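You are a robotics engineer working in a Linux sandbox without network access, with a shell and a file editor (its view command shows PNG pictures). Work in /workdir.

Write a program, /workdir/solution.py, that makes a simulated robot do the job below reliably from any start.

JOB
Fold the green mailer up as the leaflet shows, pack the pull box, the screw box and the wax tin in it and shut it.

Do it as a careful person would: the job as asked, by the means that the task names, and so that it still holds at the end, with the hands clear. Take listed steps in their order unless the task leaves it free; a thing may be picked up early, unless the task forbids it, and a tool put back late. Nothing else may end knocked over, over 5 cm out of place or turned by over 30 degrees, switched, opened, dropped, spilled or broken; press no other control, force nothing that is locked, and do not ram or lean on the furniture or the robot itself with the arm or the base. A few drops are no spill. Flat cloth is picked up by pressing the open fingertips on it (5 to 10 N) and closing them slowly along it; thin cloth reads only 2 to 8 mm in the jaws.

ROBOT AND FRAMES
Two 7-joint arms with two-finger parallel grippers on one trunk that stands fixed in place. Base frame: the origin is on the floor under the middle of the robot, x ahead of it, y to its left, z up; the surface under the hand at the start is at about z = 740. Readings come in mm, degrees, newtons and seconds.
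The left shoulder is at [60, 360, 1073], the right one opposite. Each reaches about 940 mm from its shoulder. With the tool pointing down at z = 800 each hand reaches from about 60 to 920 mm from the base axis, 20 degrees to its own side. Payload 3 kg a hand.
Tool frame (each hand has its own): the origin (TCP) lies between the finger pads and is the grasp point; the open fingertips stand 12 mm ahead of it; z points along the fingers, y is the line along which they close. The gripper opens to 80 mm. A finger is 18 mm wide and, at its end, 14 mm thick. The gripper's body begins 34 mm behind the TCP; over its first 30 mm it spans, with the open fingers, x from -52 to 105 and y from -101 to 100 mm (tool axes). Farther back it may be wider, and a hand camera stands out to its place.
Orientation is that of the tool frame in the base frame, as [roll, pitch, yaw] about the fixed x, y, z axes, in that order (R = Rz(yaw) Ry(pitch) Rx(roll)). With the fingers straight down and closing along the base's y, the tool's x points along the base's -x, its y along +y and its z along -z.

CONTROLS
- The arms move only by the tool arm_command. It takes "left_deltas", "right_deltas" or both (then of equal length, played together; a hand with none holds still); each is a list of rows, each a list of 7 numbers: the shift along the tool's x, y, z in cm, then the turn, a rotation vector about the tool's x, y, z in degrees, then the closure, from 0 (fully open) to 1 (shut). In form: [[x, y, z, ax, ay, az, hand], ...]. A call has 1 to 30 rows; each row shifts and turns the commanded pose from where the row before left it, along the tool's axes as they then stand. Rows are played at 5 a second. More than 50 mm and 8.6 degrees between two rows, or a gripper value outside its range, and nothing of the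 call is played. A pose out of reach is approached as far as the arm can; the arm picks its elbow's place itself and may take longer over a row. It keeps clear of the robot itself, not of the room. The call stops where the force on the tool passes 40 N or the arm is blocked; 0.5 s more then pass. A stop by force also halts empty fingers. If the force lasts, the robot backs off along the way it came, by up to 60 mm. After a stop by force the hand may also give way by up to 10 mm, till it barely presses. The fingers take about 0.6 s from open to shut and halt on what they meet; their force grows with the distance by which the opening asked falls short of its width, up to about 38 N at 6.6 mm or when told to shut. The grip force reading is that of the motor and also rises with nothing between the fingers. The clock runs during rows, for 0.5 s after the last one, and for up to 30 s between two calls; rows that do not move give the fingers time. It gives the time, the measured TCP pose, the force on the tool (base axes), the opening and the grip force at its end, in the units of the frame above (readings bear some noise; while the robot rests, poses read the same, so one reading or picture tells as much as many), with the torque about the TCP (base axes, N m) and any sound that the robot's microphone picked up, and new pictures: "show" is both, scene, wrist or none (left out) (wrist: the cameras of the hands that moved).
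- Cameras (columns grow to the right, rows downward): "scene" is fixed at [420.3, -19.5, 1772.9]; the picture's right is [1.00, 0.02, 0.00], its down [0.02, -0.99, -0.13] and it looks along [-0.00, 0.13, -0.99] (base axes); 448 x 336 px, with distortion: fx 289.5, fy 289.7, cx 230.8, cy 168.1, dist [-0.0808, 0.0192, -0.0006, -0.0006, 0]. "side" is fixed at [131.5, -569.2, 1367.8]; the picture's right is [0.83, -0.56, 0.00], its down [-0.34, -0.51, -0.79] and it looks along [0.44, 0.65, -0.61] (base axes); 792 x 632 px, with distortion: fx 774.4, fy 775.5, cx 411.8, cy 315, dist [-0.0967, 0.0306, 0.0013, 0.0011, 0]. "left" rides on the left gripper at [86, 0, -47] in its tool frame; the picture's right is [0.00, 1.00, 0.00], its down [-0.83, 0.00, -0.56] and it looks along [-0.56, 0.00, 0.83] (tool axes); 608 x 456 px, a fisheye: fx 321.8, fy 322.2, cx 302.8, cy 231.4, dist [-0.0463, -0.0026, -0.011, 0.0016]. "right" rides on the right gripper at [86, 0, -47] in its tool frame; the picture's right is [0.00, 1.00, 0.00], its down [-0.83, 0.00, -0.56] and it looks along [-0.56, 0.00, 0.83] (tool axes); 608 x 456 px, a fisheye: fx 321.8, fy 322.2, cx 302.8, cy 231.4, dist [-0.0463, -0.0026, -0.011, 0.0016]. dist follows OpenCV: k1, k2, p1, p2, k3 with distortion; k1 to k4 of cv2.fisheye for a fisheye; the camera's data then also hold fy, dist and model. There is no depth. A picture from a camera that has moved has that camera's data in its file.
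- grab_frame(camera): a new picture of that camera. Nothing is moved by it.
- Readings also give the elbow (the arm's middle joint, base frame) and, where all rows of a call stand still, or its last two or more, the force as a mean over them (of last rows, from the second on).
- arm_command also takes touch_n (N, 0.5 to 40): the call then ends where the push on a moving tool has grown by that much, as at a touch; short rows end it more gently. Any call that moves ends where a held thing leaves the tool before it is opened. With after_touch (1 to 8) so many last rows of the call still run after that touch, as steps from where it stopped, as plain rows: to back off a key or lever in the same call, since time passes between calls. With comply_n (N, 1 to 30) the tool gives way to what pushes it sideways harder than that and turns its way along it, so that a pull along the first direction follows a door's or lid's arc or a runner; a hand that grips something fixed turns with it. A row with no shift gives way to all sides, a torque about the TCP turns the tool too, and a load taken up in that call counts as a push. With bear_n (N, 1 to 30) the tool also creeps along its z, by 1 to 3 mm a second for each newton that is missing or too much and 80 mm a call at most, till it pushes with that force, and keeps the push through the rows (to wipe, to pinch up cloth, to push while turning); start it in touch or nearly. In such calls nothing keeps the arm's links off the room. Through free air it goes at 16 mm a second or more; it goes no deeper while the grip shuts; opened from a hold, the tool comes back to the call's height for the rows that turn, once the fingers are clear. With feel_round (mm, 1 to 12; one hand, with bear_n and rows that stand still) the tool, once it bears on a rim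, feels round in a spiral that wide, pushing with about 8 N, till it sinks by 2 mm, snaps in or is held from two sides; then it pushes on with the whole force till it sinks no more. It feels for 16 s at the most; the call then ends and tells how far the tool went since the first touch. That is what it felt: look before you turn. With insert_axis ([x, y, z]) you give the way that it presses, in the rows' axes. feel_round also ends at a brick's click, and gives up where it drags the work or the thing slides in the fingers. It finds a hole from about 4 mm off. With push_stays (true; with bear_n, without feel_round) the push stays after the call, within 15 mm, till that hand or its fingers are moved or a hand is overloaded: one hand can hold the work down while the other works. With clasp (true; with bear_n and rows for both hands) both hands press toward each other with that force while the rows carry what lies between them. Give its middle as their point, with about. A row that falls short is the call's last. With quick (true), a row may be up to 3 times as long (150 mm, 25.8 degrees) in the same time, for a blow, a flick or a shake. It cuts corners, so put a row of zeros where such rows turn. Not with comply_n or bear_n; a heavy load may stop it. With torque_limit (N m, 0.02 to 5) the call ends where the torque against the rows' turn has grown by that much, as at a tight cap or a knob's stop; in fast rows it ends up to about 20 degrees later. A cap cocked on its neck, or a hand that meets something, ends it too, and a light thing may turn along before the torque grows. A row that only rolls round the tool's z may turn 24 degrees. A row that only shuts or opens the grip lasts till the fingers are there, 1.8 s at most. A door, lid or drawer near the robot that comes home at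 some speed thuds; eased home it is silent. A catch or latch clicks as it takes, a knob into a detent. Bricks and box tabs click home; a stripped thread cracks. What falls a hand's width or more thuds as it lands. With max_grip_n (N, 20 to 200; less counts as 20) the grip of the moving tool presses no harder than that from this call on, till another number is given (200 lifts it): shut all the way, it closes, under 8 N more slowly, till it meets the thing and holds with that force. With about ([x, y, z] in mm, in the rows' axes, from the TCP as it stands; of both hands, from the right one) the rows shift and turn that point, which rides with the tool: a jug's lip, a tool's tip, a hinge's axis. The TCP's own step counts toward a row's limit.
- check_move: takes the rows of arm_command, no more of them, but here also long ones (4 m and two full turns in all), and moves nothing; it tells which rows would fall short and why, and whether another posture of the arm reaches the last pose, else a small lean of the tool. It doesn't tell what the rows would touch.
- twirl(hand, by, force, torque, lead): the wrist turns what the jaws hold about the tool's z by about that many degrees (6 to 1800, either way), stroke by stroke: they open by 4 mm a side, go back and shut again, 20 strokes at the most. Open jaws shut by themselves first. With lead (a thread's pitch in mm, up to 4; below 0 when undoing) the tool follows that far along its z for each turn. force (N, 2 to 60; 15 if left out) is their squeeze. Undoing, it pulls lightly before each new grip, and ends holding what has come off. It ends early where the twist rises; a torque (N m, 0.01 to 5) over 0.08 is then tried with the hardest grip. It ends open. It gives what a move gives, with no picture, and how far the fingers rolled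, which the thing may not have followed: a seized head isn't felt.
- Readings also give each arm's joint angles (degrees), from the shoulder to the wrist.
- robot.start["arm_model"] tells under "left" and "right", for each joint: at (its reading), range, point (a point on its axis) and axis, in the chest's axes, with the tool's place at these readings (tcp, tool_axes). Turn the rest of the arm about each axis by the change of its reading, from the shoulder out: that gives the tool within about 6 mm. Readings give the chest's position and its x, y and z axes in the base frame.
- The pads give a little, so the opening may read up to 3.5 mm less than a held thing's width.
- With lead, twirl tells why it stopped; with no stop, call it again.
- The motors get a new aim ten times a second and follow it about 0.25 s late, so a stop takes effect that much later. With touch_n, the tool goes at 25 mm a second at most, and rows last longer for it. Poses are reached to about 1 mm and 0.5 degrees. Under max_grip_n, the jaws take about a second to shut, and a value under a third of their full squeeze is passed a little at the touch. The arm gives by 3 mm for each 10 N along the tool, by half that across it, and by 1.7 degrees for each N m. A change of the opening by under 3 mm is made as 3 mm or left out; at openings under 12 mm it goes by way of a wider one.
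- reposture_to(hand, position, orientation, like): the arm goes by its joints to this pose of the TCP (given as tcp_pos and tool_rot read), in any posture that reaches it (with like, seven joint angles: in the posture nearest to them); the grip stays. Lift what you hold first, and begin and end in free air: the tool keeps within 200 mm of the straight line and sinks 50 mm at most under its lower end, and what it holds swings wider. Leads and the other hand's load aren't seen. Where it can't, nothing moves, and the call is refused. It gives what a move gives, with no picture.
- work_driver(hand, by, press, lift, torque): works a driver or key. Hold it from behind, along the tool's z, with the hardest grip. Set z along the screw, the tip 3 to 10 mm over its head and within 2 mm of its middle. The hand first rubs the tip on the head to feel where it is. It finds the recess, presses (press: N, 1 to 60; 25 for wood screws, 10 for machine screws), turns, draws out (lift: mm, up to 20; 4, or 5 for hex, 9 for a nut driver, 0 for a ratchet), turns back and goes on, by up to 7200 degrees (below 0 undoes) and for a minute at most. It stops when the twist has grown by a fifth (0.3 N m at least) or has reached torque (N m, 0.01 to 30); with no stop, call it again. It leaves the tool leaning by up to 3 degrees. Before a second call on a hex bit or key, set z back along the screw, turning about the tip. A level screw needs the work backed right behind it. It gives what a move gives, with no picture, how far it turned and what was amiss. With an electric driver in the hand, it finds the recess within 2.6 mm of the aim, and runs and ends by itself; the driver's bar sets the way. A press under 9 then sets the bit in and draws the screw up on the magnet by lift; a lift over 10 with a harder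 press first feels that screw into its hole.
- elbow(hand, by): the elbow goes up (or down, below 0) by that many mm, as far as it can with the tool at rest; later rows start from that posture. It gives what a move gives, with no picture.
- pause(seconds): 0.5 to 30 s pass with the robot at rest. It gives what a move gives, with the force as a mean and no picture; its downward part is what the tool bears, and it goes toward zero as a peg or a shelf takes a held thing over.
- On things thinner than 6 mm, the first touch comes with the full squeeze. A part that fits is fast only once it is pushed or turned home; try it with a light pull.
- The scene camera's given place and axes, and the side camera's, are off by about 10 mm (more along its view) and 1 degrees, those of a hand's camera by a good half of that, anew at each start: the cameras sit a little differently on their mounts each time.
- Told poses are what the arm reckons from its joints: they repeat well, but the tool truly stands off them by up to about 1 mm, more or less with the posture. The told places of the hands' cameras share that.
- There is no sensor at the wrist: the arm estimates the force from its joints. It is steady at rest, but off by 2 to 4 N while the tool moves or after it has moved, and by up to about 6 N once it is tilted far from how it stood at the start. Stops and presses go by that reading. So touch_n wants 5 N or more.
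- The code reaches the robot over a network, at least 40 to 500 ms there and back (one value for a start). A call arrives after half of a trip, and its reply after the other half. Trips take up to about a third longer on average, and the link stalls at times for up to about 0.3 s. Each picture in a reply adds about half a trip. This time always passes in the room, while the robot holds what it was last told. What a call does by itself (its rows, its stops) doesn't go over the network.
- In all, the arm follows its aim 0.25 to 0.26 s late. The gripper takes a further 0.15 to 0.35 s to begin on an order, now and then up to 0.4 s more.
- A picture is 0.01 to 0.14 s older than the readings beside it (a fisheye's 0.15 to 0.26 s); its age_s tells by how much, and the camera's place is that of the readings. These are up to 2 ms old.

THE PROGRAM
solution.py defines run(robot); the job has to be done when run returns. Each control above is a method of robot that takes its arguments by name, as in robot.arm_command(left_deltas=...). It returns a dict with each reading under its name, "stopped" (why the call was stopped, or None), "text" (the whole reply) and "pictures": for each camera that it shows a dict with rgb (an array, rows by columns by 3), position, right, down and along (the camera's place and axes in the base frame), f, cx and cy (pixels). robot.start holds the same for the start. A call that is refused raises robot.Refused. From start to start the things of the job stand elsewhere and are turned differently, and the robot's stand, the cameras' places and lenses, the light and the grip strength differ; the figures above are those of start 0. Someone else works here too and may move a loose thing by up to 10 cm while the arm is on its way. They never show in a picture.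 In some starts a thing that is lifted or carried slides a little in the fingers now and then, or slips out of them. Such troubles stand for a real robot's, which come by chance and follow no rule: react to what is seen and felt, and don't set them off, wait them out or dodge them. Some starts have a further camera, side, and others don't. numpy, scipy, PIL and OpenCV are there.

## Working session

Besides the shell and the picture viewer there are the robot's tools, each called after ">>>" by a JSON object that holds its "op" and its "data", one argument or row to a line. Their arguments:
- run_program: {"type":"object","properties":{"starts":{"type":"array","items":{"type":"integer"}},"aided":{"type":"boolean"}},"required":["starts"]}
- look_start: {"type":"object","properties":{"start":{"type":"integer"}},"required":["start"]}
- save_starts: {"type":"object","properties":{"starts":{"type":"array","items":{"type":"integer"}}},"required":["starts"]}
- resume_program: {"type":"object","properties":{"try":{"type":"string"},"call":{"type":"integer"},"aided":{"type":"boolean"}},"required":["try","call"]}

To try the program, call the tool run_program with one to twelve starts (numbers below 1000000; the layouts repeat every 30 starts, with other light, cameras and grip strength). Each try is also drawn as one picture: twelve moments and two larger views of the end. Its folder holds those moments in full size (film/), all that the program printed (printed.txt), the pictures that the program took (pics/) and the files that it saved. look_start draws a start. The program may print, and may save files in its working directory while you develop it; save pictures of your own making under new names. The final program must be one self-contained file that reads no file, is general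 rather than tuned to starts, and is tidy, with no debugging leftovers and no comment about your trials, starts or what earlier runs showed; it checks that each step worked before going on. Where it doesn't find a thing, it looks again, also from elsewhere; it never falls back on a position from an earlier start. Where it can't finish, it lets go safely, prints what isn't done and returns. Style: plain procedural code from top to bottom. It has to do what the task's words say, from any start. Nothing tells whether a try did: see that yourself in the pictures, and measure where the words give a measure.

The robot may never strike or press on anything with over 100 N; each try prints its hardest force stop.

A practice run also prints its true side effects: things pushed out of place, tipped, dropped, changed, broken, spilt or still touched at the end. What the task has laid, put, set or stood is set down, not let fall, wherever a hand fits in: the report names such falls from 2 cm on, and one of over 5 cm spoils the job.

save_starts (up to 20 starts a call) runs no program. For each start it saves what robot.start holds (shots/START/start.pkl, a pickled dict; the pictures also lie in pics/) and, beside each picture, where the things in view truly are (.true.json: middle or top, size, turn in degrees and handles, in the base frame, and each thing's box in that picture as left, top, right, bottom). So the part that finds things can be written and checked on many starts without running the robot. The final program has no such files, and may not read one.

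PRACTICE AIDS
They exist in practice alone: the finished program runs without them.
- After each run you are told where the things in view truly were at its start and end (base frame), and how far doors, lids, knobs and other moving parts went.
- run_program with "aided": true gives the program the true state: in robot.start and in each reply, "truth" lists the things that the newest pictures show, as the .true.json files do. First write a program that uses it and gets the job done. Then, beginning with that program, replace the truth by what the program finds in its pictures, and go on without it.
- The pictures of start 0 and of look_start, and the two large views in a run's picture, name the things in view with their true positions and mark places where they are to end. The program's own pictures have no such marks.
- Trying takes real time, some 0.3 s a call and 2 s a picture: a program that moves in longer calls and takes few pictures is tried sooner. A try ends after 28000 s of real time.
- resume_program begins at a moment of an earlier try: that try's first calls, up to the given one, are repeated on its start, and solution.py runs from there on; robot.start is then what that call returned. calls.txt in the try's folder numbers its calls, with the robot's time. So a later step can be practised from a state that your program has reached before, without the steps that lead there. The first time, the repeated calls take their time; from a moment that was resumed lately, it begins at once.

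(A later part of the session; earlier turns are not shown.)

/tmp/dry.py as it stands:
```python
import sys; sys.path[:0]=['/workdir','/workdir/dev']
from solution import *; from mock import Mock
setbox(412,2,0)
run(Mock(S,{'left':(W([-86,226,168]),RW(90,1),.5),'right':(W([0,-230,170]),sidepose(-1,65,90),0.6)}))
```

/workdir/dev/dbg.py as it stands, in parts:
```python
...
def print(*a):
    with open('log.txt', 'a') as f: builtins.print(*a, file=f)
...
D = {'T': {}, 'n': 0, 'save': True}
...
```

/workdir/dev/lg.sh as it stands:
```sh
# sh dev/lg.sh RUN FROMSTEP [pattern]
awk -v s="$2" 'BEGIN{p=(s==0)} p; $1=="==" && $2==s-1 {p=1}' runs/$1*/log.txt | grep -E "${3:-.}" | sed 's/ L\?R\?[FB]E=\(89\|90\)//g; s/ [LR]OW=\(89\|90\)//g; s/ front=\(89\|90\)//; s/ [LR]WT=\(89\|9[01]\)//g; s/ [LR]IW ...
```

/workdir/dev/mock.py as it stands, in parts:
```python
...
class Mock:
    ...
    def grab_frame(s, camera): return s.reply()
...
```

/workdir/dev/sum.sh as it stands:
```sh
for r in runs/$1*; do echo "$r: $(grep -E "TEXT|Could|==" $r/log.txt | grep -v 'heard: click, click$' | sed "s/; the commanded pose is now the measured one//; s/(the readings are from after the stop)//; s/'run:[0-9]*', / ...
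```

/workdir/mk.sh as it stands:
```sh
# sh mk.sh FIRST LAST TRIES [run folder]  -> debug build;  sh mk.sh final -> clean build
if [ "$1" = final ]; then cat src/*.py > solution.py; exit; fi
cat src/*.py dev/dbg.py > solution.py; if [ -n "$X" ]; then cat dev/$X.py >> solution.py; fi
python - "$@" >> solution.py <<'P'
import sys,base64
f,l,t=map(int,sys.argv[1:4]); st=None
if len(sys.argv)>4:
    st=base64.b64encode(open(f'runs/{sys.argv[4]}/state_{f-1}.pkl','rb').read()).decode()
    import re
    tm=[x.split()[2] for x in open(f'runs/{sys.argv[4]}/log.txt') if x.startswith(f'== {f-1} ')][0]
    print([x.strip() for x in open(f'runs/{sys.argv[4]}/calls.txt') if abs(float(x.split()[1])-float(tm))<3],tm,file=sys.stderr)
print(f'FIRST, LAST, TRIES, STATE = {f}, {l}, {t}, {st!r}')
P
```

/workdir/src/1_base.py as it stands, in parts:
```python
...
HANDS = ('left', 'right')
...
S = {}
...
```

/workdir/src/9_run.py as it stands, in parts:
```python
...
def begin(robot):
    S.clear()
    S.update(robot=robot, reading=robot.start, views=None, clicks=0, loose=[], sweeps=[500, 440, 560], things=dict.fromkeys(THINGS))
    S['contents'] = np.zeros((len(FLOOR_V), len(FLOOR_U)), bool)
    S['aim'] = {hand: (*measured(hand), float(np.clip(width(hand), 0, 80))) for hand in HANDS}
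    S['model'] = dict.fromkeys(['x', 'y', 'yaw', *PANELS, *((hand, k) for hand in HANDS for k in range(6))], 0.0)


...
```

```bash
cd /workdir && sh dev/sum.sh 062_start5; sh dev/sum.sh 062_start25; grep -h "work" runs/062_start5/log.txt; sh dev/lg.sh 062_start14 3 | head -34 | cut -c1-150;  sh dev/lg.sh 062_start25 3 | head -34 | cut -c1-150
```

```text
runs/062_start5: 0 1 2 3   TEXT 682.6 right hand out of reach, approached as far as the arm can: row 9 (row 9: the arm would meet the other arm; short by 3.0 mm and 0.0 degrees) Could not raise the front wall: out of reach ['bend_front_wall:873', 'go:168', 'go_both:163', 'play:136', 'require:32'] 4 5 6 7 8 9 10 11 12 13   TEXT 1511.0 right hand out of reach, approached as far as the arm can: row 6 (row 6: the arm is stretched; short by 25.0 mm and 0.0 degrees) Could not shut the lid: out of reach ['shut_lid:1224', 'go:168', 'go_both:163', 'play:136', 'require:32']   TEXT 1519.4 right hand out of reach, approached as far as the arm can: row 1 (row 1: the arm is stretched; short by 8.0 mm and 0.0 degrees)   TEXT 1527.0 right hand out of reach, approached as far as the arm can: row 2 (row 2: the arm is stretched; short by 24.0 mm and 0.0 degrees)   TEXT 1564.2 right hand out of reach, approached as far as the arm can: row 6 (row 6: the arm is stretched; short by 25.0 mm and 0.0 degrees) Could not shut the lid: out of reach ['shut_lid:1224', 'go:168', 'go_both:163', 'play:136', 'require:32']   TEXT 1572.8 right hand out of reach, approached as far as the arm can: row 1 (row 1: the arm is stretched; short by 8.0 mm and 0.0 degrees)   TEXT 1578.9 right hand out of reach, approached as far as the arm can: row 1 (row 1: the arm is stretched; short by 12.0 mm and 0.0 degrees)   TEXT 1615.3 right hand out of reach, approached as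 far as the arm can: row 6 (row 6: the arm is stretched; short by 27.0 mm and 0.0 degrees) Could not shut the lid: out of reach ['shut_lid:1224', 'go:168', 'go_both:163', 'play:136', 'require:32']   TEXT 1622.8 right hand out of reach, approached as far as the arm can: row 1 (row 1: the arm is stretched; short by 7.0 mm and 0.0 degrees)   TEXT 1628.5 right hand out of reach, approached as far as the arm can: row 1 (row 1: the arm is stretched; short by 11.0 mm and 0.0 degrees) 
runs/062_start25: 0 Could not clear the space round it: the fingers missed the pull box ['clear_space:732', 'set_aside:717', 'pick:692', 'require:32']   TEXT 158.2 stopped in row 4 (left hand): the held thing left the tool Could not clear the space round it: stopped in row 4 (left hand): the held thing left the tool ['clear_space:732', 'set_aside:722', 'play:136', 'require:32'] 1 2   TEXT 389.6 stopped in row 15 (right hand): the force on the tool passed its limit at 40 N  (hand on the other arm) Could not raise the back wall: stopped in row 15 (right hand): the force on the tool passed its limit at 40 N  (hand on the other arm) ['bend_back_wall:824', 'lift_front_edge:794', 'go:168', 3 4 5 6 7 8 9   TEXT 1121.9 stopped in row 5 (left hand): the held thing left the tool Could not pack the pull box: stopped in row 5 (left hand): the held thing left the tool ['pack:1181', 'lay_across:1151', 'bring_in:1144', 'go:168', 'go_both:163', 'play:136', 'require:32']   TEXT 1180.4 stopped in row 6 (left hand): the held thing left the tool Could not pack the pull box: stopped in row 6 (left hand): the held thing left the tool ['pack:1181', 'lay_across:1151', 'bring_in:1144', 'go:168', 'go_both:163', 'play:136', 'require:32'] 10 11 12 13 14 
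{'work': np.int64(500), 'flat': np.int64(500), 'crease': 420, 'stand': np.int64(890)}
  186 lift_front_edge:783 l(79.5,-44.2,25.1) w72.0 F5 r(-87.5,-62.3,24.0) w75.9 F4 (498,0,742,1,t0) 
  188 lift_front_edge:785 l(79.5,-44.6,17.5) w71.9 F13 r(-87.4,-61.9,24.1) w75.9 F4 (498,0,742,1,t0) 
  190 lift_front_edge:786 l(79.7,-44.7,17.5) w71.9 F14 r(-80.8,-61.9,13.3) w75.7 F6 (498,0,741,1,t0) 
  192 lift_front_edge:788 l(81.6,-44.7,17.5) w72.0 F11 r(-72.9,-62.0,13.2) w77.0 F8 (501,0,741,1,t0) 
  193 lift_front_edge:791 l(82.1,-44.6,17.5) w72.0 F10 r(-72.1,-62.1,13.4) w77.0 F11 (502,0,741,1,t0) 
  200 lift_front_edge:792 l(81.0,-43.1,17.6) w71.9 F11 r(-49.1,-62.5,97.1) w76.6 F10 (510,0,768,1,t27) front=6 back=26
  203 lift_front_edge:792 l(81.3,-43.4,17.5) w72.0 F13 r(-28.3,-61.9,124.4) w76.6 F7 (517,0,777,1,t39) front=6 back=38
  209 lift_front_edge:793 l(81.3,-43.4,17.5) w72.0 F13 r(-28.2,-62.0,124.4) w76.6 F7 (517,0,777,1,t39) front=6 back=38
  214 lift_front_edge:794 l(80.8,-43.8,17.5) w72.0 F12 r(-99.9,-62.0,62.2) w75.9 F3 (506,-1,755,1,t14) back=14 ROW=2
  220 fork_front_edge:804 l(80.5,-44.1,17.6) w72.0 F12 r(-63.7,-62.3,120.7) w40.0 F2 (506,-1,756,1,t15) back=15 ROW=2
  222 fork_front_edge:804 l(80.5,-44.1,17.5) w72.0 F12 r(-48.7,-62.1,136.9) w40.0 F3 (506,-1,756,1,t15) back=15 ROW=2
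  223 fork_front_edge:805 l(80.4,-44.1,17.6) w72.0 F12 r(-43.1,-61.9,131.3) w40.0 F3 (506,-1,756,1,t15) back=15 ROW=2
  224 fork_front_edge:806 l(80.4,-44.1,17.5) w72.0 F12 r(-43.2,-62.1,131.4) w0.0 F6 (506,-1,756,1,t15) back=15 ROW=2
  226 bend_back_wall:826 l(79.2,-44.9,30.3) w72.0 F3 r(-43.0,-62.2,131.3) w0.0 F6 (505,-1,756,1,t15) back=15
  228 bend_back_wall:827 l(79.1,185.3,230.1) w72.0 F3 r(-42.9,-62.2,131.3) w0.0 F4 (505,-1,756,1,t15) back=15
  230 withdraw:213 l(79.2,185.3,230.2) w72.0 F2 r(-43.0,-62.2,131.3) w0.0 F4 (505,-1,756,1,t15) back=15
  231 withdraw:225 l(79.2,185.3,230.2) w80.0 F2 r(-43.0,-62.1,131.3) w0.0 F4 (505,-1,756,1,t15) back=15
  232 withdraw:225 r(-43.0,-62.1,131.3) w0.0 F4 (505,-1,756,1,t15) back=15
  234 withdraw:225 r(-43.1,-62.1,131.3) w12.0 F4 (505,-1,756,1,t15) back=15
  235 withdraw:225 r(-71.8,-61.8,171.6) w12.0 F4 (505,-1,756,1,t15) back=15
  236 withdraw:230 r(-71.7,-61.8,171.4) w12.0 F4 (505,-1,756,1,t15) back=15
  238 withdraw:231 r(-71.7,-61.8,171.4) w12.0 F3 (505,-1,756,1,t15) back=15
  fit v19 q=0.74 (502.8,-1.2,1.2)  | (505,-1,756,1,t15) 
  253 square_blank:753 l(89.6,160.9,25.2) w14.2 F2 r(-89.7,-161.5,23.9) w13.8 F3 (505,-1,756,1,t15) back=15
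  256 square_blank:754 l(80.4,152.4,12.8) w14.2 F4 r(-80.5,-152.6,12.6) w13.8 F2 (505,-1,753,2,t12) back=15
  259 square_blank:761 l(81.0,152.8,13.0) w14.2 F5 r(-81.0,-152.5,13.0) w13.8 F3 (499,0,749,1,t8) back=15
  261 square_blank:762 l(87.0,159.5,23.4) w14.2 F1 r(-87.1,-158.9,23.6) w13.8 F1 (499,0,742,1,t0) back=15
  263 look:452 r(-87.0,-158.9,23.5) w13.8 F2 (499,0,742,1,t0) back=15
  265 look:452 r(-87.3,-158.6,23.5) w13.8 F3 (499,0,742,1,t0) back=15
  266 look:452 r(-87.0,-158.9,23.5) w13.8 F3 (499,0,742,1,t0) back=15
  fit v21 q=0.58 (498.0,-0.4,0.8)  | (499,0,742,1,t0) 
  fit v21 q=0.58 (498.0,-0.4,0.8)  | (499,0,742,1,t0) 
  fit v23 q=0.61 (497.7,-0.5,0.9)  | (499,0,742,1,t0) 
  fit v23 q=0.61 (497.7,-0.5,0.9)  | (499,0,742,1,t0) 
  264 lift_front_edge:783 l(78.8,-44.5,25.1) w72.0 F2 r(-87.2,-62.3,24.3) w75.9 F3 (440,-2,742,0,t0) 
  267 lift_front_edge:785 l(79.4,-44.7,17.6) w72.0 F13 r(-87.6,-61.9,24.6) w75.9 F3 (440,-2,742,0,t0) 
  270 lift_front_edge:786 l(79.4,-44.8,17.6) w72.0 F12 r(-81.9,-61.6,14.1) w76.7 F5 (440,-2,742,0,t0) 
  272 lift_front_edge:788 l(81.0,-44.7,17.6) w72.0 F9 r(-73.1,-61.6,14.0) w77.8 F11 (443,-2,741,1,t0) 
  272 lift_front_edge:791 l(81.3,-44.7,17.6) w72.0 F8 r(-72.6,-61.4,14.0) w78.1 F15 (444,-2,741,1,t0) 
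  279 lift_front_edge:792 l(83.3,-43.8,17.8) w71.7 F9 r(-46.2,-62.1,96.8) w75.9 F6 (447,-2,745,1,t3) back=3
  282 lift_front_edge:792 l(82.4,-44.1,17.5) w71.7 F9 r(-21.1,-62.3,128.8) w75.9 F3 (447,-2,745,1,t3) back=3
  288 lift_front_edge:793 l(82.4,-44.1,17.5) w71.7 F8 r(-21.3,-62.2,128.7) w75.9 F3 (447,-2,745,1,t3) back=3
  293 lift_front_edge:794 l(82.0,-44.5,17.5) w71.7 F9 r(-94.6,-62.2,67.0) w75.9 F2 (447,-3,745,1,t3) back=3
  300 fork_front_edge:804 l(82.7,-44.6,17.7) w72.0 F9 r(-58.3,-62.1,125.9) w40.0 F3 (449,-3,745,1,t3) back=4
  301 fork_front_edge:804 l(82.7,-44.6,17.7) w72.0 F9 r(-43.7,-62.0,141.7) w40.0 F3 (449,-3,745,1,t3) back=4
  302 fork_front_edge:805 l(82.2,-44.5,17.7) w72.0 F9 r(-37.7,-62.2,136.2) w40.0 F4 (449,-3,745,1,t4) back=4
  303 fork_front_edge:806 l(82.2,-44.5,17.7) w72.0 F9 r(-37.9,-62.1,136.2) w0.0 F4 (449,-3,745,1,t4) back=4
  305 bend_back_wall:826 l(79.4,-44.0,30.3) w72.0 F4 r(-37.7,-62.1,136.2) w0.0 F4 (447,-3,742,1,t1) back=4
  308 bend_back_wall:827 l(80.0,184.8,229.5) w72.0 F2 r(-37.8,-62.2,136.2) w0.0 F4 (448,-3,744,1,t3) back=4
  310 withdraw:213 l(80.1,184.9,229.5) w72.0 F2 r(-37.8,-62.2,136.2) w0.0 F4 (448,-3,744,1,t3) back=4
  311 withdraw:225 l(80.1,184.9,229.5) w79.8 F2 r(-37.8,-62.2,136.2) w0.0 F4 (448,-3,744,1,t3) back=4
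  313 withdraw:225 r(-37.8,-62.2,136.2) w0.0 F4 (448,-3,744,1,t3) back=4
  314 withdraw:225 r(-37.8,-62.2,136.2) w12.0 F4 (448,-3,744,1,t3) back=4
  316 withdraw:225 r(-66.6,-62.3,177.3) w12.0 F4 (448,-3,744,1,t3) back=4
  316 withdraw:230 r(-66.4,-62.2,177.3) w12.0 F4 (448,-3,744,1,t3) back=4
  318 withdraw:231 r(-66.5,-62.1,177.2) w12.0 F4 (448,-3,744,1,t3) back=4
  fit v33 q=1.00 (447.3,-3.0,1.1)  | (448,-3,744,1,t3) 
  334 square_blank:753 l(89.2,160.6,23.5) w14.0 F3 r(-88.9,-161.1,23.3) w13.4 F1 (448,-3,744,1,t3) back=4
  337 square_blank:754 l(80.6,151.7,12.9) w14.0 F2 r(-81.0,-152.7,13.4) w13.4 F3 (448,-3,744,1,t3) back=4
  340 square_blank:761 l(80.9,152.0,13.1) w14.0 F1 r(-80.3,-152.3,13.5) w13.4 F3 (443,0,744,1,t3) back=4
  342 square_blank:762 l(87.2,157.8,23.3) w14.0 F2 r(-87.4,-158.7,23.7) w13.4 F2 (443,0,742,1,t0) back=4
  344 look:452 r(-87.3,-158.7,23.6) w13.4 F2 (443,0,742,1,t0) back=4
  346 look:452 r(-87.1,-158.9,23.7) w13.4 F2 (443,0,742,1,t0) back=4
  347 look:452 r(-87.0,-158.9,23.6) w13.4 F2 (443,0,742,1,t0) back=4
  fit v35 q=0.75 (443.3,-0.9,0.5)  | (443,0,742,1,t0) 
  362 lift_front_edge:783 l(79.0,-45.6,25.7) w72.0 F2 r(-87.4,-62.2,24.2) w75.9 F1 (443,0,742,1,t0) back=4
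  364 lift_front_edge:785 l(79.7,-45.4,17.8) w72.0 F16 r(-87.4,-62.0,24.0) w75.9 F1 (444,0,746,1,t4) back=4
  367 lift_front_edge:786 l(80.0,-45.7,17.8) w72.0 F15 r(-82.7,-61.7,14.3) w76.7 F8 (444,0,742,1,t0) 
```

```bash
cd /workdir && awk '$2>198 && $2<225' runs/062_start14/calls.txt | cut -c1-260; awk '$2>380 && $2<392' runs/062_start25/calls.txt | cut -c1-260;  sh dev/lg.sh 062_start25 3 | sed -n '35,42p' | cut -c1-150; sh dev/lg.sh 062_start5 3 "bend_front|lift_front|fork_front_edge:806|==|TEXT|fit" | cut -c1-150 | head -70
```

```text
111 200.0 s arm_command
112 203.4 s arm_command
113 208.9 s pause
114 213.9 s arm_command
115 220.5 s arm_command
116 221.9 s arm_command
117 222.7 s arm_command
118 223.9 s arm_command
219 380.5 s arm_command
220 386.0 s pause
221 389.6 s arm_command
222 391.2 s pause
  369 lift_front_edge:788 l(80.9,-46.0,17.7) w72.0 F12 r(-74.8,-61.5,13.9) w77.8 F15 (445,-1,741,1,t0) 
  370 lift_front_edge:791 l(82.8,-45.8,17.7) w72.0 F10 r(-71.5,-61.6,13.9) w78.1 F17 (448,-1,741,1,t0) 
  377 lift_front_edge:792 l(83.9,-45.2,18.0) w72.0 F9 r(-47.6,-62.1,97.1) w77.6 F8 (457,-1,767,1,t27) front=6 back=27
  380 lift_front_edge:792 l(83.8,-45.3,17.9) w72.0 F11 r(-21.8,-62.0,128.8) w77.0 F5 (465,-1,779,1,t41) front=7 back=41
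  386 lift_front_edge:793 l(83.8,-45.4,17.9) w72.0 F11 r(-21.6,-62.0,128.9) w77.0 F5 (465,-1,779,1,t42) front=7 back=41
  TEXT 389.6 stopped in row 15 (right hand): the force on the tool passed its limit at 40 N (the readings are from after the stop) (hand on the other 
  390 lift_front_edge:794 l(83.9,-44.9,18.0) w72.0 F2 r(-48.4,-59.1,91.5) w75.9 F1 (461,0,758,2,t17) back=16 ROW=2
Could not raise the back wall: stopped in row 15 (right hand): the force on the tool passed its limit at 40 N (the readings are from after the stop) (
  199 lift_front_edge:783 l(79.8,-44.6,26.0) w71.7 F2 r(-87.7,-62.6,24.2) w76.0 F2 (503,0,742,1,t0) 
  202 lift_front_edge:785 l(79.9,-44.9,17.8) w71.6 F10 r(-87.8,-62.5,24.0) w76.0 F1 (504,0,742,1,t0) 
  205 lift_front_edge:786 l(79.9,-45.0,17.9) w71.7 F8 r(-81.4,-62.1,13.2) w75.8 F4 (504,0,741,1,t0) 
  207 lift_front_edge:788 l(81.7,-44.8,18.0) w71.7 F8 r(-73.0,-62.1,13.3) w76.5 F10 (508,0,741,1,t0) 
  208 lift_front_edge:791 l(81.9,-44.8,17.9) w71.7 F8 r(-71.4,-61.8,13.3) w76.7 F10 (509,0,741,1,t0) 
  215 lift_front_edge:792 l(80.6,-42.6,20.1) w71.7 F14 r(-49.6,-62.0,94.9) w76.3 F11 (517,0,768,1,t25) front=6 back=23 lid=3
  218 lift_front_edge:792 l(80.2,-44.6,17.9) w71.6 F10 r(-27.6,-62.0,122.6) w76.0 F2 (513,-2,746,1,t5) back=4
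  224 lift_front_edge:793 l(80.2,-44.7,17.9) w71.6 F9 r(-27.6,-62.0,122.6) w76.0 F2 (513,-2,746,1,t5) back=4
  230 lift_front_edge:794 l(80.3,-44.8,17.9) w71.6 F8 r(-101.6,-62.5,60.5) w76.0 F4 (513,-2,746,1,t5) back=4
  240 fork_front_edge:806 l(80.4,-44.9,17.9) w71.7 F8 r(-44.7,-61.9,129.8) w0.0 F2 (513,-2,746,1,t5) back=4
  fit v19 q=0.90 (512.6,-1.5,1.2)  | (512,-2,744,1,t2) 
  fit v21 q=0.72 (504.9,-0.2,1.0)  | (505,0,742,1,t0) 
  308 lift_front_edge:783 l(79.0,-45.0,26.2) w72.1 F2 r(-87.1,-61.5,23.5) w76.0 F4 (505,0,742,1,t0) back=6
  310 lift_front_edge:785 l(78.9,-45.1,17.8) w72.1 F10 r(-87.2,-61.7,24.2) w76.0 F4 (505,0,747,1,t6) back=6
  313 lift_front_edge:786 l(79.4,-45.4,17.8) w72.1 F9 r(-81.4,-61.8,13.4) w75.7 F3 (505,0,741,1,t0) 
  316 lift_front_edge:788 l(81.7,-45.0,17.8) w72.1 F9 r(-73.5,-62.1,13.3) w76.3 F9 (509,0,741,1,t0) 
  317 lift_front_edge:791 l(82.0,-44.8,17.8) w72.1 F9 r(-71.6,-62.2,13.5) w76.5 F11 (510,1,741,1,t0) 
  324 lift_front_edge:792 l(79.8,-42.2,20.0) w71.9 F15 r(-49.5,-61.8,94.8) w76.3 F12 (519,1,769,2,t26) front=4 back=24 lid=2
  327 lift_front_edge:792 l(80.1,-44.6,17.7) w72.1 F10 r(-28.4,-62.7,122.3) w76.0 F4 (516,-1,746,1,t5) back=5
  333 lift_front_edge:793 l(80.1,-44.7,17.7) w72.1 F9 r(-28.4,-62.7,122.3) w76.0 F4 (516,-2,746,1,t5) back=5
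  338 lift_front_edge:794 l(80.3,-45.0,17.7) w72.1 F8 r(-101.8,-61.9,60.2) w76.0 F4 (516,-2,746,1,t5) back=5
  349 fork_front_edge:806 l(80.1,-45.1,17.7) w72.1 F8 r(-45.0,-62.4,129.5) w0.0 F2 (516,-2,747,1,t5) back=5
  fit v23 q=0.75 (515.2,-2.0,1.4)  | (515,-2,744,1,t3) 
  fit v25 q=0.69 (504.4,-0.5,1.0)  | (504,-1,742,1,t0) 
  fit v25 q=0.68 (504.4,-0.5,1.0)  | (504,-1,742,1,t0) 
  fit v27 q=0.79 (504.2,-0.6,1.0)  | (504,-1,742,1,t0) 
  421 lift_front_edge:783 l(79.4,-45.5,25.8) w71.7 F3 r(-87.3,-62.3,24.4) w76.0 F2 (504,-1,742,1,t0) back=7
  423 lift_front_edge:785 l(79.6,-45.4,17.8) w71.7 F11 r(-87.6,-62.2,24.4) w76.0 F2 (505,-1,747,1,t6) back=6
  426 lift_front_edge:786 l(79.9,-45.6,17.8) w71.7 F10 r(-82.3,-61.9,13.5) w75.7 F5 (505,-1,741,1,t0) 
  429 lift_front_edge:788 l(82.0,-45.3,17.8) w71.7 F7 r(-73.6,-61.8,13.4) w76.2 F10 (508,0,741,1,t0) 
  430 lift_front_edge:791 l(82.3,-45.2,17.8) w71.7 F7 r(-73.2,-61.8,13.4) w76.3 F11 (508,0,741,1,t0) 
  436 lift_front_edge:792 l(80.7,-43.3,19.1) w71.7 F13 r(-50.0,-62.5,96.3) w76.3 F10 (518,0,769,1,t27) front=4 back=25 lid=2
  440 lift_front_edge:792 l(80.3,-44.4,17.7) w71.7 F12 r(-28.8,-62.0,123.3) w76.0 F2 (513,-2,746,1,t5) back=5
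  446 lift_front_edge:793 l(80.3,-44.5,17.7) w71.7 F11 r(-28.8,-62.0,123.3) w76.0 F2 (513,-2,746,1,t5) back=5
  451 lift_front_edge:794 l(80.4,-44.6,17.7) w71.7 F11 r(-101.4,-62.5,60.4) w76.0 F4 (513,-2,746,1,t5) back=5
  462 fork_front_edge:806 l(80.4,-44.7,17.7) w71.7 F10 r(-44.8,-62.0,129.1) w0.0 F3 (513,-2,746,1,t5) back=5
  fit v29 q=0.76 (512.6,-1.7,1.3)  | (512,-2,744,1,t2) 
  fit v31 q=0.71 (504.2,-0.4,1.0)  | (504,0,742,1,t0) 
  529 lift_front_edge:783 l(78.6,-45.1,25.4) w71.6 F1 r(-86.5,-62.2,24.4) w75.5 F2 (504,0,742,1,t0) back=7
  532 lift_front_edge:785 l(79.3,-45.4,17.8) w71.6 F11 r(-86.7,-62.2,24.7) w75.5 F2 (504,0,747,1,t6) back=6
  534 lift_front_edge:786 l(79.4,-45.5,17.8) w71.6 F10 r(-81.3,-62.0,13.3) w75.3 F2 (504,0,741,1,t0) 
  537 lift_front_edge:788 l(82.3,-45.3,18.1) w71.6 F9 r(-74.4,-62.1,13.4) w75.8 F13 (507,0,741,1,t0) 
  538 lift_front_edge:791 l(82.4,-45.3,18.0) w71.6 F9 r(-74.3,-62.1,13.3) w75.7 F13 (507,0,741,1,t0) 
  545 lift_front_edge:792 l(81.6,-44.8,18.0) w71.2 F9 r(-50.1,-62.6,98.8) w76.3 F4 (515,0,769,1,t28) front=5 back=28
  548 lift_front_edge:792 l(81.8,-44.7,18.0) w71.4 F9 r(-31.5,-62.4,125.2) w76.3 F7 (521,0,777,1,t39) front=6 back=38
  554 lift_front_edge:793 l(81.8,-44.7,18.0) w71.4 F9 r(-31.4,-62.4,125.2) w76.3 F7 (521,0,777,1,t39) front=6 back=38
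  559 lift_front_edge:794 l(81.2,-44.8,17.8) w71.4 F8 r(-100.0,-62.2,60.1) w75.5 F3 (510,-1,756,2,t15) back=15
  570 fork_front_edge:806 l(81.5,-44.8,18.0) w71.6 F7 r(-44.2,-62.6,129.9) w2.6 F2 (529,0,784,1,t48) front=5 back=48
  fit v33 q=1.04 (496.9,0.6,0.1) back=69 front=40 lid=1 flap=0 | (497,1,741,0,t0) 
== 3 660.0
  667 bend_front_wall:868 l(11.2,87.3,22.8) w79.6 F2 (497,1,741,0,t0) front=42 back=69
  669 bend_front_wall:869 l(11.3,87.8,16.1) w79.6 F21 (497,1,741,0,t0) front=42 back=69
  673 bend_front_wall:870 l(11.5,87.6,16.1) w79.6 F20 (497,0,741,0,t0) front=42 back=69
  674 bend_front_wall:870 l(11.5,87.6,16.1) w79.6 F20 (497,0,741,0,t0) front=42 back=69
  677 bend_front_wall:871 l(11.6,87.6,16.1) w79.6 F20 r(-108.7,-41.9,22.7) w50.0 F1 (497,0,741,0,t0) front=42 back=69
  680 bend_front_wall:872 l(12.8,87.0,15.8) w79.6 F19 r(-45.5,-42.1,56.2) w50.0 F2 (499,0,741,1,t0) front=116 back=69
  TEXT 682.6 right hand out of reach, approached as far as the arm can: row 9 (row 9: the arm would meet the other arm; short by 3.0 mm and 0.0 degree
  683 bend_front_wall:873 l(13.0,87.0,15.8) w79.6 F17 r(-27.3,-41.9,42.5) w50.0 F7 (499,0,741,1,t0) front=141 back=69 LFE=-12 RFE=-12
Could not raise the front wall: out of reach ['run:1358', 'bend_front_wall:873', 'go:168', 'go_both:163', 'play:136', 'require:32']
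  fit v35 q=1.01 (527.7,3.2,0.4) back=69 front=81 lid=1 flap=0 | (527,3,742,0,t0) 
  715 bend_front_wall:868 l(11.6,87.9,22.4) w79.6 F1 (527,3,742,0,t0) front=82 back=70
  718 bend_front_wall:869 l(12.2,87.6,15.9) w79.6 F19 (528,3,741,0,t0) front=82 back=70
  722 bend_front_wall:870 l(12.6,87.4,15.9) w79.6 F19 (528,2,741,0,t0) front=82 back=70
  723 bend_front_wall:870 l(12.6,87.4,15.9) w79.6 F19 (528,2,741,0,t0) front=82 back=70
  726 bend_front_wall:871 l(12.7,87.3,15.9) w79.6 F20 r(-91.5,-42.4,50.1) w50.0 F2 (529,2,741,0,t0) front=82 back=70
  728 bend_front_wall:872 l(13.0,87.0,16.0) w79.6 F17 r(-45.5,-42.4,55.8) w50.0 F2 (529,2,741,0,t0) front=118 back=70
  731 bend_front_wall:873 l(13.9,87.5,16.0) w79.6 F14 r(-22.8,-42.1,37.9) w49.6 F17 (531,2,741,1,t0) front=147 back=70 LFE=-27 RFE=-27
  752 bend_front_wall:874 l(14.1,87.5,16.0) w79.6 F15 r(-21.2,-42.0,35.0) w49.6 F10 (531,2,741,1,t0) front=151 back=70 LFE=-45 RFE=-45
  756 bend_front_wall:875 l(14.1,87.5,16.0) w79.6 F15 r(-150.1,-42.2,59.5) w50.0 F2 (531,2,741,1,t0) back=70 LFE=-24 RFE=-24
  758 bend_front_wall:876 l(14.1,87.4,16.0) w79.6 F14 r(-141.0,-70.7,199.0) w50.0 F3 (531,2,741,1,t0) back=70 LFE=-24 RFE=-24
```

```bash
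cd /workdir && cat dev/xx.sh dev/x1.py; awk '$2>207 && $2<219' runs/062_start5/calls.txt; ls runs/062_start5/pics | head -8; cat dev/geo.py | head -50
```

```text
# sh dev/xx.sh FILE : experiment build
X=x1 sh mk.sh 5 5 1; cat dev/$1.py >> solution.py

def fine(tag, pic=False):
    T = D['T']; a, b, c = (T[f'left {n}']['now'] for n in ('outer wall', 'wall top', 'inner wall'))
    print('     ', tag, a, b, c, 'tab v %.2f w %.2f' % (93.5 + 59.5 * cosd(a) + 7 * cosd(a + b) + 59 * cosd(a + b + c), 61 + 7 * sind(a + b) + 59.3 * sind(a + b + c)), S['reading']['left_force'], 'W', width('left'), S['reading']['left_grip_force'], 'hw %.1f' % (measured('left')[0][2] - TABLE), 'clicks', S['clicks'])
def seat(opening, w, hand='left', lean=0):
    return [-6, (95 - max(opening, 9.2) / 2) * SIDE[hand], w], from_side(SIDE[hand], lean, 90), opening
def run(robot):
    begin(robot); _truth(robot.start); m = D['T']['green mailer']
    S['model'].update({456: dict(x=456.2, y=-2.6, yaw=1.0), 475: dict(x=474.5, y=0, yaw=3.4), 480: dict(x=481, y=1.3, yaw=6.2)}[min((456, 475, 480), key=lambda x: abs(x - m['centre'][0]))])
    trial('left')
110 208.1 s arm_command
111 214.9 s arm_command
112 218.5 s arm_command
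000_left.json
000_left.png
000_right.json
000_right.png
000_scene.json
000_scene.png
000_side.json
000_side.png
"""Offline clearance checker and kinematic mock robot."""
import numpy as np, pickle
from scipy.spatial.transform import Rotation as Rot
def rotm(axis, deg): return Rot.from_rotvec(np.asarray(axis, float) * np.radians(deg)).as_matrix()
# name: (parent, hinge point, outward direction, box u0,u1,v0,v1)
PAN = {'base': (None, None, None, (-56.5, 56.5, -93.5, 93.5)),
       'FW': ('base', (-56.5, 0), (-1, 0), (-114.5, -56.5, -90.5, 90.5)),
       'BW': ('base', (56.5, 0), (1, 0), (56.5, 115.5, -90.5, 90.5)),
       'LID': ('BW', (115.5, 0), (1, 0), (115.5, 225, -82, 82)),
       'TF': ('LID', (225, 0), (1, 0), (225, 278, -78, 78))}
for k, s in (('L', 1), ('R', -1)):
    def vv(a, b): return tuple(sorted((s * a, s * b)))
    PAN[k + 'fe'] = ('FW', (0, s * 90), (0, s), (-112, -59, *vv(90, 142)))
    PAN[k + 'be'] = ('BW', (0, s * 90), (0, s), (59, 112, *vv(90, 142)))
    PAN[k + 'wg'] = ('LID', (0, s * 82), (0, s), (130, 215, *vv(82, 132)))
    PAN[k + 'ow'] = ('base', (0, s * 93.5), (0, s), (-58, 58, *vv(93.5, 153)))
    PAN[k + 'wt'] = (k + 'ow', (0, s * 153), (0, s), (-55, 55, *vv(153, 160)))
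    PAN[k + 'iw'] = (k + 'wt', (0, s * 160), (0, s), (-53, 53, *vv(160, 216)))
def panels(fold):
    T = {'base': (np.eye(3), np.zeros(3))}
    for n, (par, h, o, b) in PAN.items():
        if par:
            R = rotm(np.cross([*o, 0], [0, 0, 1]), fold.get(n, 0)); h = np.array([*h, 1.5])
            Rp, tp = T[par]; T[n] = (Rp @ R, Rp @ (h - R @ h) + tp)
    return {n: (R, t, np.array([PAN[n][3][0], PAN[n][3][2], 0.]), np.array([PAN[n][3][1], PAN[n][3][3], 3.])) for n, (R, t) in T.items()}
def handboxes(w):
    B = {'body': ((-21, -101, -100), (21, 101, -35)), 'block': ((-52, -17, -80), (-21, 17, -44)),
         'stalk': ((21, -6, -100), (55, 6, -78)), 'stalk2': ((55, -6, -90), (85, 6, -66)), 'cam': ((76, -14, -84), (113, 14, -48)),
         'flange': ((-33, -33, -115), (33, 33, -90)), 'wrist': ((-46, -46, -260), (46, 46, -115))}
    for n, s in (('+', 1), ('-', -1)):
        for m, (a, b, z0, z1) in (('tip', (0, 14, -6, 12)), ('mid', (2, 20, -14, -6)), ('root', (2, 26, -35, -14))):
            y = sorted((s * (w / 2 + a), s * (w / 2 + b))); B[m + n] = ((-9.5, y[0], z0), (9.5, y[1], z1))
    return {n: (np.array(a, float), np.array(b, float)) for n, (a, b) in B.items()}
def surf(lo, hi, d=7):
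    ax = [np.linspace(a, b, max(2, int(np.ceil((b - a) / d)) + 1)) for a, b in zip(lo, hi)]
    P = np.stack(np.meshgrid(*ax, indexing='ij'), -1).reshape(-1, 3)
    on = (np.isclose(P, lo) | np.isclose(P, hi)).sum(1)
    return P[on >= 2] if np.prod(hi - lo) > 2e5 and 0 else P[on >= 1]
def sdf(P, lo, hi):
    q = np.abs(P - (lo + hi) / 2) - (hi - lo) / 2
_c = {}
def pts(lo, hi):
    k = (*np.round(hi - lo, 1),)
    if k not in _c: _c[k] = surf(np.zeros(3), hi - lo, 5 if max(hi - lo) < 60 else 8)
    return _c[k] + lo
def dist(A, B, far=30):
    Ra, ta, la, ha = A; Rb, tb, lb, hb = B
    ca = Ra @ (la + ha) / 2 + ta
    if sdf((Rb.T @ (ca - tb))[None], lb, hb)[0] - np.linalg.norm(ha - la) / 2 > far: return far
```

```bash
cd /workdir && cat > dev/x3.py <<'P'

def run(robot):
    begin(robot); S['model'].update(x=503.5, y=0, yaw=0.8); D['trace'] = False
    r = robot.start
    for h in HANDS: builtins.print(h, r[h + '_joint angles'], r[h + '_elbow'])
    for c in ('scene', 'side'): robot.grab_frame(camera=c)
P
sh dev/xx.sh x3
```

```text
(no output)
```

>>> {"op": "resume_program", "data": {
  "try": "062_start5",
  "call": 111
}}

```text
start 5: the program ran to its end; ended at 216 s after 2 calls; force stops 0; side effects: mailer front is still touched; mailer back is still touched; mailer right back ear is still touched; picture: runs/063_start5/film.png
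truly, at the start (base frame, mm): green mailer middle [530.0, 63.0, 741.0], turned -91.0 degrees; pull box middle [690.0, 393.0, 753.0], turned 155.0 degrees; green mailer inside top [534.0, 63.0, 743.0], turned -91.0 degrees; screw box middle [587.0, -278.0, 748.0], turned -101.0 degrees; wax tin middle [677.0, -294.0, 749.0], turned -102.0 degrees; green mailer right inner wall middle [527.0, -125.0, 741.0], turned to 0.0 degrees (shut 90.0, open 0.0); green mailer left back ear middle [617.0, 177.0, 741.0], turned to 0.0 degrees (shut 90.0, open 0.0); green mailer right wall top middle [528.0, -93.0, 741.0], turned to 0.0 degrees (shut 90.0, open 0.0); green mailer left inner wall middle [534.0, 251.0, 741.0], turned to 0.0 degrees (shut 90.0, open 0.0); green mailer left lid wing middle [704.0, 164.0, 741.0], turned to 0.0 degrees (shut 90.0, open 0.0); green mailer left wall top middle [533.0, 219.0, 741.0], turned to 0.0 degrees (shut 90.0, open 0.0); green mailer left outer wall middle [533.0, 186.0, 741.0], turned to -0.0 degrees (shut 90.0, open 0.0); green mailer right back ear middle [613.0, -53.0, 741.0], turned to 0.0 degrees (shut 90.0, open 0.0); green mailer right outer wall middle [528.0, -60.0, 741.0], turned to -0.0 degrees (shut 90.0, open 0.0); green mailer right lid wing middle [700.0, -43.0, 741.0], turned to 0.0 degrees (shut 90.0, open 0.0); green mailer back wall middle [617.0, 62.0, 741.0], turned to -0.0 degrees (shut 90.0, open 0.0)
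truly, at the end (base frame, mm): green mailer middle [517.0, 0.0, 768.0], turned -89.0 degrees; pull box middle [680.0, 440.0, 753.0], turned 179.0 degrees; green mailer inside top [522.0, 1.0, 768.0], turned -89.0 degrees; screw box middle [561.0, -440.0, 748.0], turned -91.0 degrees; wax tin middle [679.0, -440.0, 749.0], turned -102.0 degrees; green mailer back wall middle [598.0, 2.0, 743.0], turned to 23.0 degrees (shut 90.0, open 0.0); green mailer right front ear middle [445.0, -116.0, 807.0], turned to 0.0 degrees (shut 90.0, open 0.0); green mailer front wall middle [441.0, -1.0, 808.0], turned to 5.9 degrees (shut 90.0, open 0.0); green mailer right back ear middle [599.0, -113.0, 743.0], turned to -0.1 degrees (shut 90.0, open 0.0); green mailer right outer wall middle [520.0, -123.0, 768.0], turned to -0.1 degrees (shut 90.0, open 0.0); green mailer lid middle [682.0, 4.0, 741.0], turned to 2.5 degrees (shut 90.0, open 0.0); green mailer right lid wing middle [685.0, -100.0, 742.0], turned to 0.2 degrees (shut 90.0, open 0.0); green mailer right wall top middle [521.0, -155.0, 768.0], turned to 0.0 degrees (shut 90.0, open 0.0); green mailer right inner wall middle [521.0, -188.0, 768.0], turned to 0.0 degrees (shut 90.0, open 0.0); green mailer left back ear middle [594.0, 117.0, 743.0], turned to 0.1 degrees (shut 90.0, open 0.0); green mailer left lid wing middle [681.0, 108.0, 742.0], turned to 0.1 degrees (shut 90.0, open 0.0)
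truly, parts that move: green mailer right inner wall turns from 90 (shut) to 0 (open) degrees: 0 at the start, 0 to 0 on the way, 0 at the end; green mailer left back ear turns from 90 (shut) to 0 (open) degrees: 0 at the start, 0 to 0.1 on the way, 0.1 at the end; green mailer right wall top turns from 90 (shut) to 0 (open) degrees: 0 at the start, 0 to 0 on the way, 0 at the end; green mailer left inner wall turns from 90 (shut) to 0 (open) degrees: 0 at the start, 0 to 0 on the way, 0 at the end; green mailer left lid wing turns from 90 (shut) to 0 (open) degrees: 0 at the start, 0 to 0.1 on the way, 0.1 at the end; green mailer left wall top turns from 90 (shut) to 0 (open) degrees: 0 at the start, 0 to 0 on the way, 0 at the end; green mailer left outer wall turns from 90 (shut) to 0 (open) degrees: -0 at the start, -0 to -0 on the way, 0 at the end; green mailer right back ear turns from 90 (shut) to 0 (open) degrees: 0 at the start, -0.1 to 0 on the way, -0.1 at the end
left [22.2, 78.9, 20.6, 39.4, 2.8, 100.1, 34.1] [349.8, 210.0, 1058.0]
right [68.5, 18.4, -28.7, 139.1, 17.2, 24.0, -65.6] [159.2, -218.1, 1349.9]
```

```bash
cd /workdir && ls runs/063_start5/pics runs/063_start5/film | head -30; python - <<'P'
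import cv2,glob,numpy as np
f=sorted(glob.glob('/workdir/runs/063_start5/pics/*side.png'))[-1]; g=sorted(glob.glob('/workdir/runs/063_start5/pics/*scene.png'))[-1]
a=cv2.imread(f); b=cv2.resize(cv2.imread(g),(843,632)); cv2.imwrite('/tmp/m.png',cv2.resize(np.hstack([a,b]),None,fx=.75,fy=.75))
P
```

```text
runs/063_start5/film:
00_0s.png
01_18s.png
02_31s.png
03_51s.png
04_75s.png
05_95s.png
06_106s.png
07_125s.png
08_149s.png
09_177s.png
10_199s.png
11_216s.png

runs/063_start5/pics:
141_scene.json
141_scene.png
142_side.json
142_side.png
```

View /tmp/m.png

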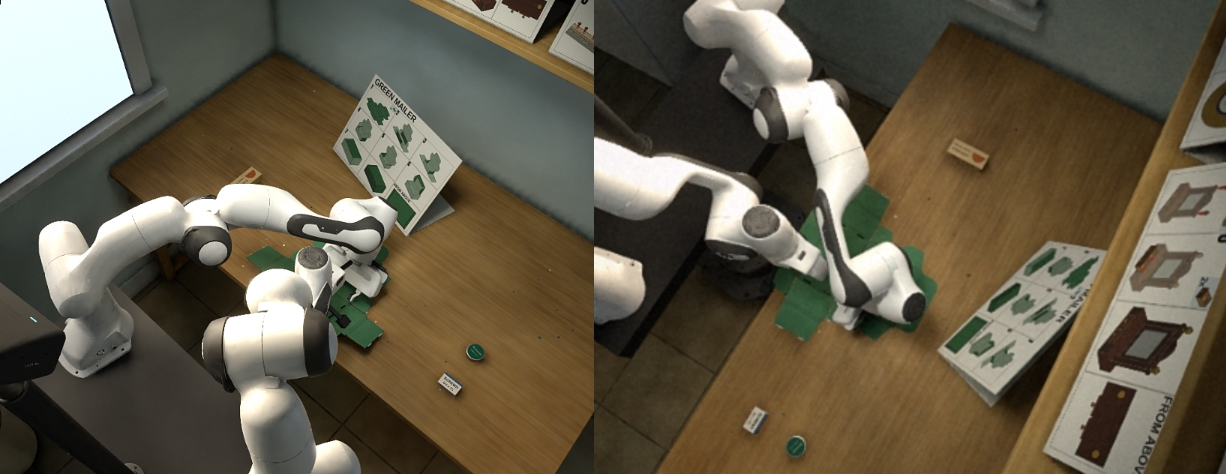

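```bash
cd /workdir && cat dev/dry.py; sed -n 50,90p dev/geo.py; python - <<'P'
import pickle
s=pickle.load(open('/workdir/shots/0/start.pkl','rb')); print(s['arm_model']['left'])
P
```

```text
"""Kinematic dry run of the clean program with clearance checks: python dev/dry.py work flat crease stand"""
import sys,glob; sys.path.insert(0,'/workdir/dev'); import geo, numpy as np, inspect
from scipy.spatial.transform import Rotation as Rot
G={}; exec(compile(''.join(open(f).read() for f in sorted(glob.glob('/workdir/src/*.py'))),'sol','exec'),G); S=G['S']
work,flat,crease,stand=map(float,sys.argv[1:5]); first,last=map(int,sys.argv[5:7])
N={'front':'FW','back':'BW','lid':'LID','flap':'TF'}
for h,k in(('left','L'),('right','R')):
    for a,b in(('front ear','fe'),('back ear','be'),('wing','wg'),('outer wall','ow'),('wall top','wt'),('inner wall','iw')): N[f'{h} {a}']=k+b
class Mock:
    class Refused(Exception): pass
    def __init__(s):
        s.P={h:[np.array([450.,170*v,1020]),G['downward'](90*v),0.] for h,v in G['SIDE'].items()}; s.t=0; s.start=s.reply()
    def reply(s):
        r={'time_s':round(s.t,1),'stopped':None,'text':''}
        for h,(p,R,g) in s.P.items(): r.update({h+'_tcp_pos':p.copy(),h+'_tool_rot':Rot.from_matrix(R).as_euler('xyz',degrees=True),h+'_width':80*(1-g)})
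        return r
    def pause(s,seconds): s.t+=seconds; return s.reply()
    def check(s,hands,worst,i):
        o,B=G['mailer_frame']()
        out=geo.clear({h:(B.T@(p-o),B.T@R,80*(1-g)) for h,(p,R,g) in s.P.items()},{N[k]:S['model'][k] for k in N},5,tuple(N.values())+('base',))
        for h in hands:
            p,R,g=s.P[h]; d=np.linalg.norm(p-207*R[:,2]-[60,360*G['SIDE'][h],1073])
            if d<310: out[h[0]+'.near']=d-310
            if d>750: out[h[0]+'.far']=750-d
            for n,A in geo.hand(p,R,80*(1-g)).items():
                Q=geo.pts(A[2],A[3])@A[0].T+A[1]; Q=Q[(Q[:,2]<1015)&(abs(Q[:,1])<330)]
                if len(Q):
                    d=(stand+.35*(Q[:,2]-740)-Q[:,0]).min()
                    if d<15: out[f'{h[0]}.{n}/easel']=d
        for k,v in out.items():
            if v<worst.get(k,(99,0))[0]: worst[k]=(v,i)
    def show(s,worst):
        f=[x for x in inspect.stack()[2:] if x.function not in('play','go','go_both','shift','grip','rest','swing','ready','rise','stand_by')][0]
        if worst: print(f.function,f.lineno,' '.join(f'{k}={v:.0f}@{i}' for k,(v,i) in sorted(worst.items(),key=lambda kv:kv[1])[:5]))
    def reposture_to(s,hand,position,orientation,like):
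        p0,R0,g=s.P[hand]; R=Rot.from_euler('xyz',orientation,degrees=True).as_matrix(); rv=Rot.from_matrix(R0.T@R).as_rotvec(); w={}
        for i in range(1,7):
            s.P[hand]=[p0+(np.array(position)-p0)*i/6,R0@Rot.from_rotvec(rv*i/6).as_matrix(),g]; s.check([hand],w,f's{i}')
        s.t+=2.5; s.show(w); return s.reply()
    def arm_command(s,**kw):
        rows={h:kw[h+'_deltas'] for h in s.P if h+'_deltas' in kw}; w={}; s.t+=.7; n=len(next(iter(rows.values())))
        for i in range(n):
            for h in rows:
                d=rows[h][i]; p,R,g=s.P[h]; assert np.linalg.norm(d[:3])<5 and np.linalg.norm(d[3:6])<8.6 and 0<=d[6]<=1
                s.P[h]=[p+R@np.array(d[:3])*10,R@Rot.from_rotvec(np.radians(d[3:6])).as_matrix(),d[6]]
            s.t+=.2
            if i%2 or i==n-1: s.check(rows,w,i)
        s.show(w); return s.reply()
r=Mock(); G['begin'](r); S.update(work=work,flat=flat,crease=crease,stand=stand); S['model'].update(x=flat)
S['things']={'pull box':np.array([500,440,0.]),'screw box':np.array([460,-440,90.]),'wax tin':np.array([580,-440,0.])}
G.update(photograph=lambda *h:[1],fit=lambda v:True,holds_card=lambda *a:True,holds=lambda *a:True,lies_inside=lambda n:(G['look'](),(31 if n=='pull box' else -15,0))[1],spot=lambda v,n,*a,**k:S['things'][n])
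real=r.check
for i,(t,f,a) in enumerate(G['STEPS']):
    if 3<=i<=last:
        r.check=real if i>=first else (lambda *a:None)
        f(*a); print('==',t,round(r.t))
    if sdf((Rb.T @ (ca - tb))[None], lb, hb)[0] - np.linalg.norm(ha - la) / 2 > far: return far
    R = Rb.T @ Ra; t = Rb.T @ (ta - tb)
    return min(sdf(pts(la, ha) @ R.T + t, lb, hb).min(), sdf((pts(lb, hb) - t) @ R, la, ha).min())
def hand(p, R, w): return {n: (R, np.asarray(p, float), a, b) for n, (a, b) in handboxes(w).items()}
def clear(hands, fold=None, lim=8, skip=()):
    """hands: {name: (p,R,w)} in the box frame"""
    H = {h: hand(*v) for h, v in hands.items()}; out = {}
    P = panels(fold) if fold is not None else {}
    for h, parts in H.items():
        for n, A in parts.items():
            z = (pts(A[2], A[3]) @ A[0].T + A[1])[:, 2].min()
            if not n.startswith('tip') and z < lim: out[f'{h[0]}.{n}/table'] = z
            if n.startswith('tip') and z < -.5: out[f'{h[0]}.{n}/table'] = z
            for m, B in P.items():
                if m in skip and n[:3] in ('tip', 'mid', 'roo'): continue
                d = dist(A, B)
                if d < (lim if n[:3] not in ('tip', 'mid', 'roo') else 3): out[f'{h[0]}.{n}/{m}'] = d
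    if len(H) == 2:
        a, b = H.values()
        for n, A in a.items():
            for m, B in b.items():
                d = dist(A, B)
                if d < lim + 4: out[f'{n}><{m}'] = d
    return out
def show(tag, out): print(tag, ' '.join(f'{k}={v:.0f}' for k, v in sorted(out.items(), key=lambda kv: kv[1])[:10]))
{'at': [9.77, -13.87, 8.21, 142.26, 2.47, 51.62, 16.13], 'range': [[-164.0, 164.0], [-99.0, 99.0], [-164.0, 164.0], [6.0, 174.0], [-164.0, 164.0], [-33.0, 179.0], [-209.0, 119.0]], 'point': [[60.0, 360.0, 0.0], [60.0, 360.0, 0.0], [-14.6, 372.8, 306.8], [61.5, 347.8, 326.4], [398.4, 246.3, 151.8], [398.4, 246.3, 151.8], [482.7, 221.9, 44.6]], 'axis': [[0.0, 0.0, -1.0], [0.1696, 0.9855, 0.0], [0.2362, -0.0407, -0.9708], [0.3044, 0.9519, 0.0342], [-0.7516, 0.218, 0.6226], [0.2789, 0.9603, 0.0005], [0.002, -0.0011, 1.0]], 'slides': [False, False, False, False, False, False, False], 'tcp': [482.5, 222.0, -55.4], 'tool_axes': [[-1.0, 0.0011, 0.002], [0.0011, 1.0, 0.0011], [-0.002, 0.0011, -1.0]]}
```

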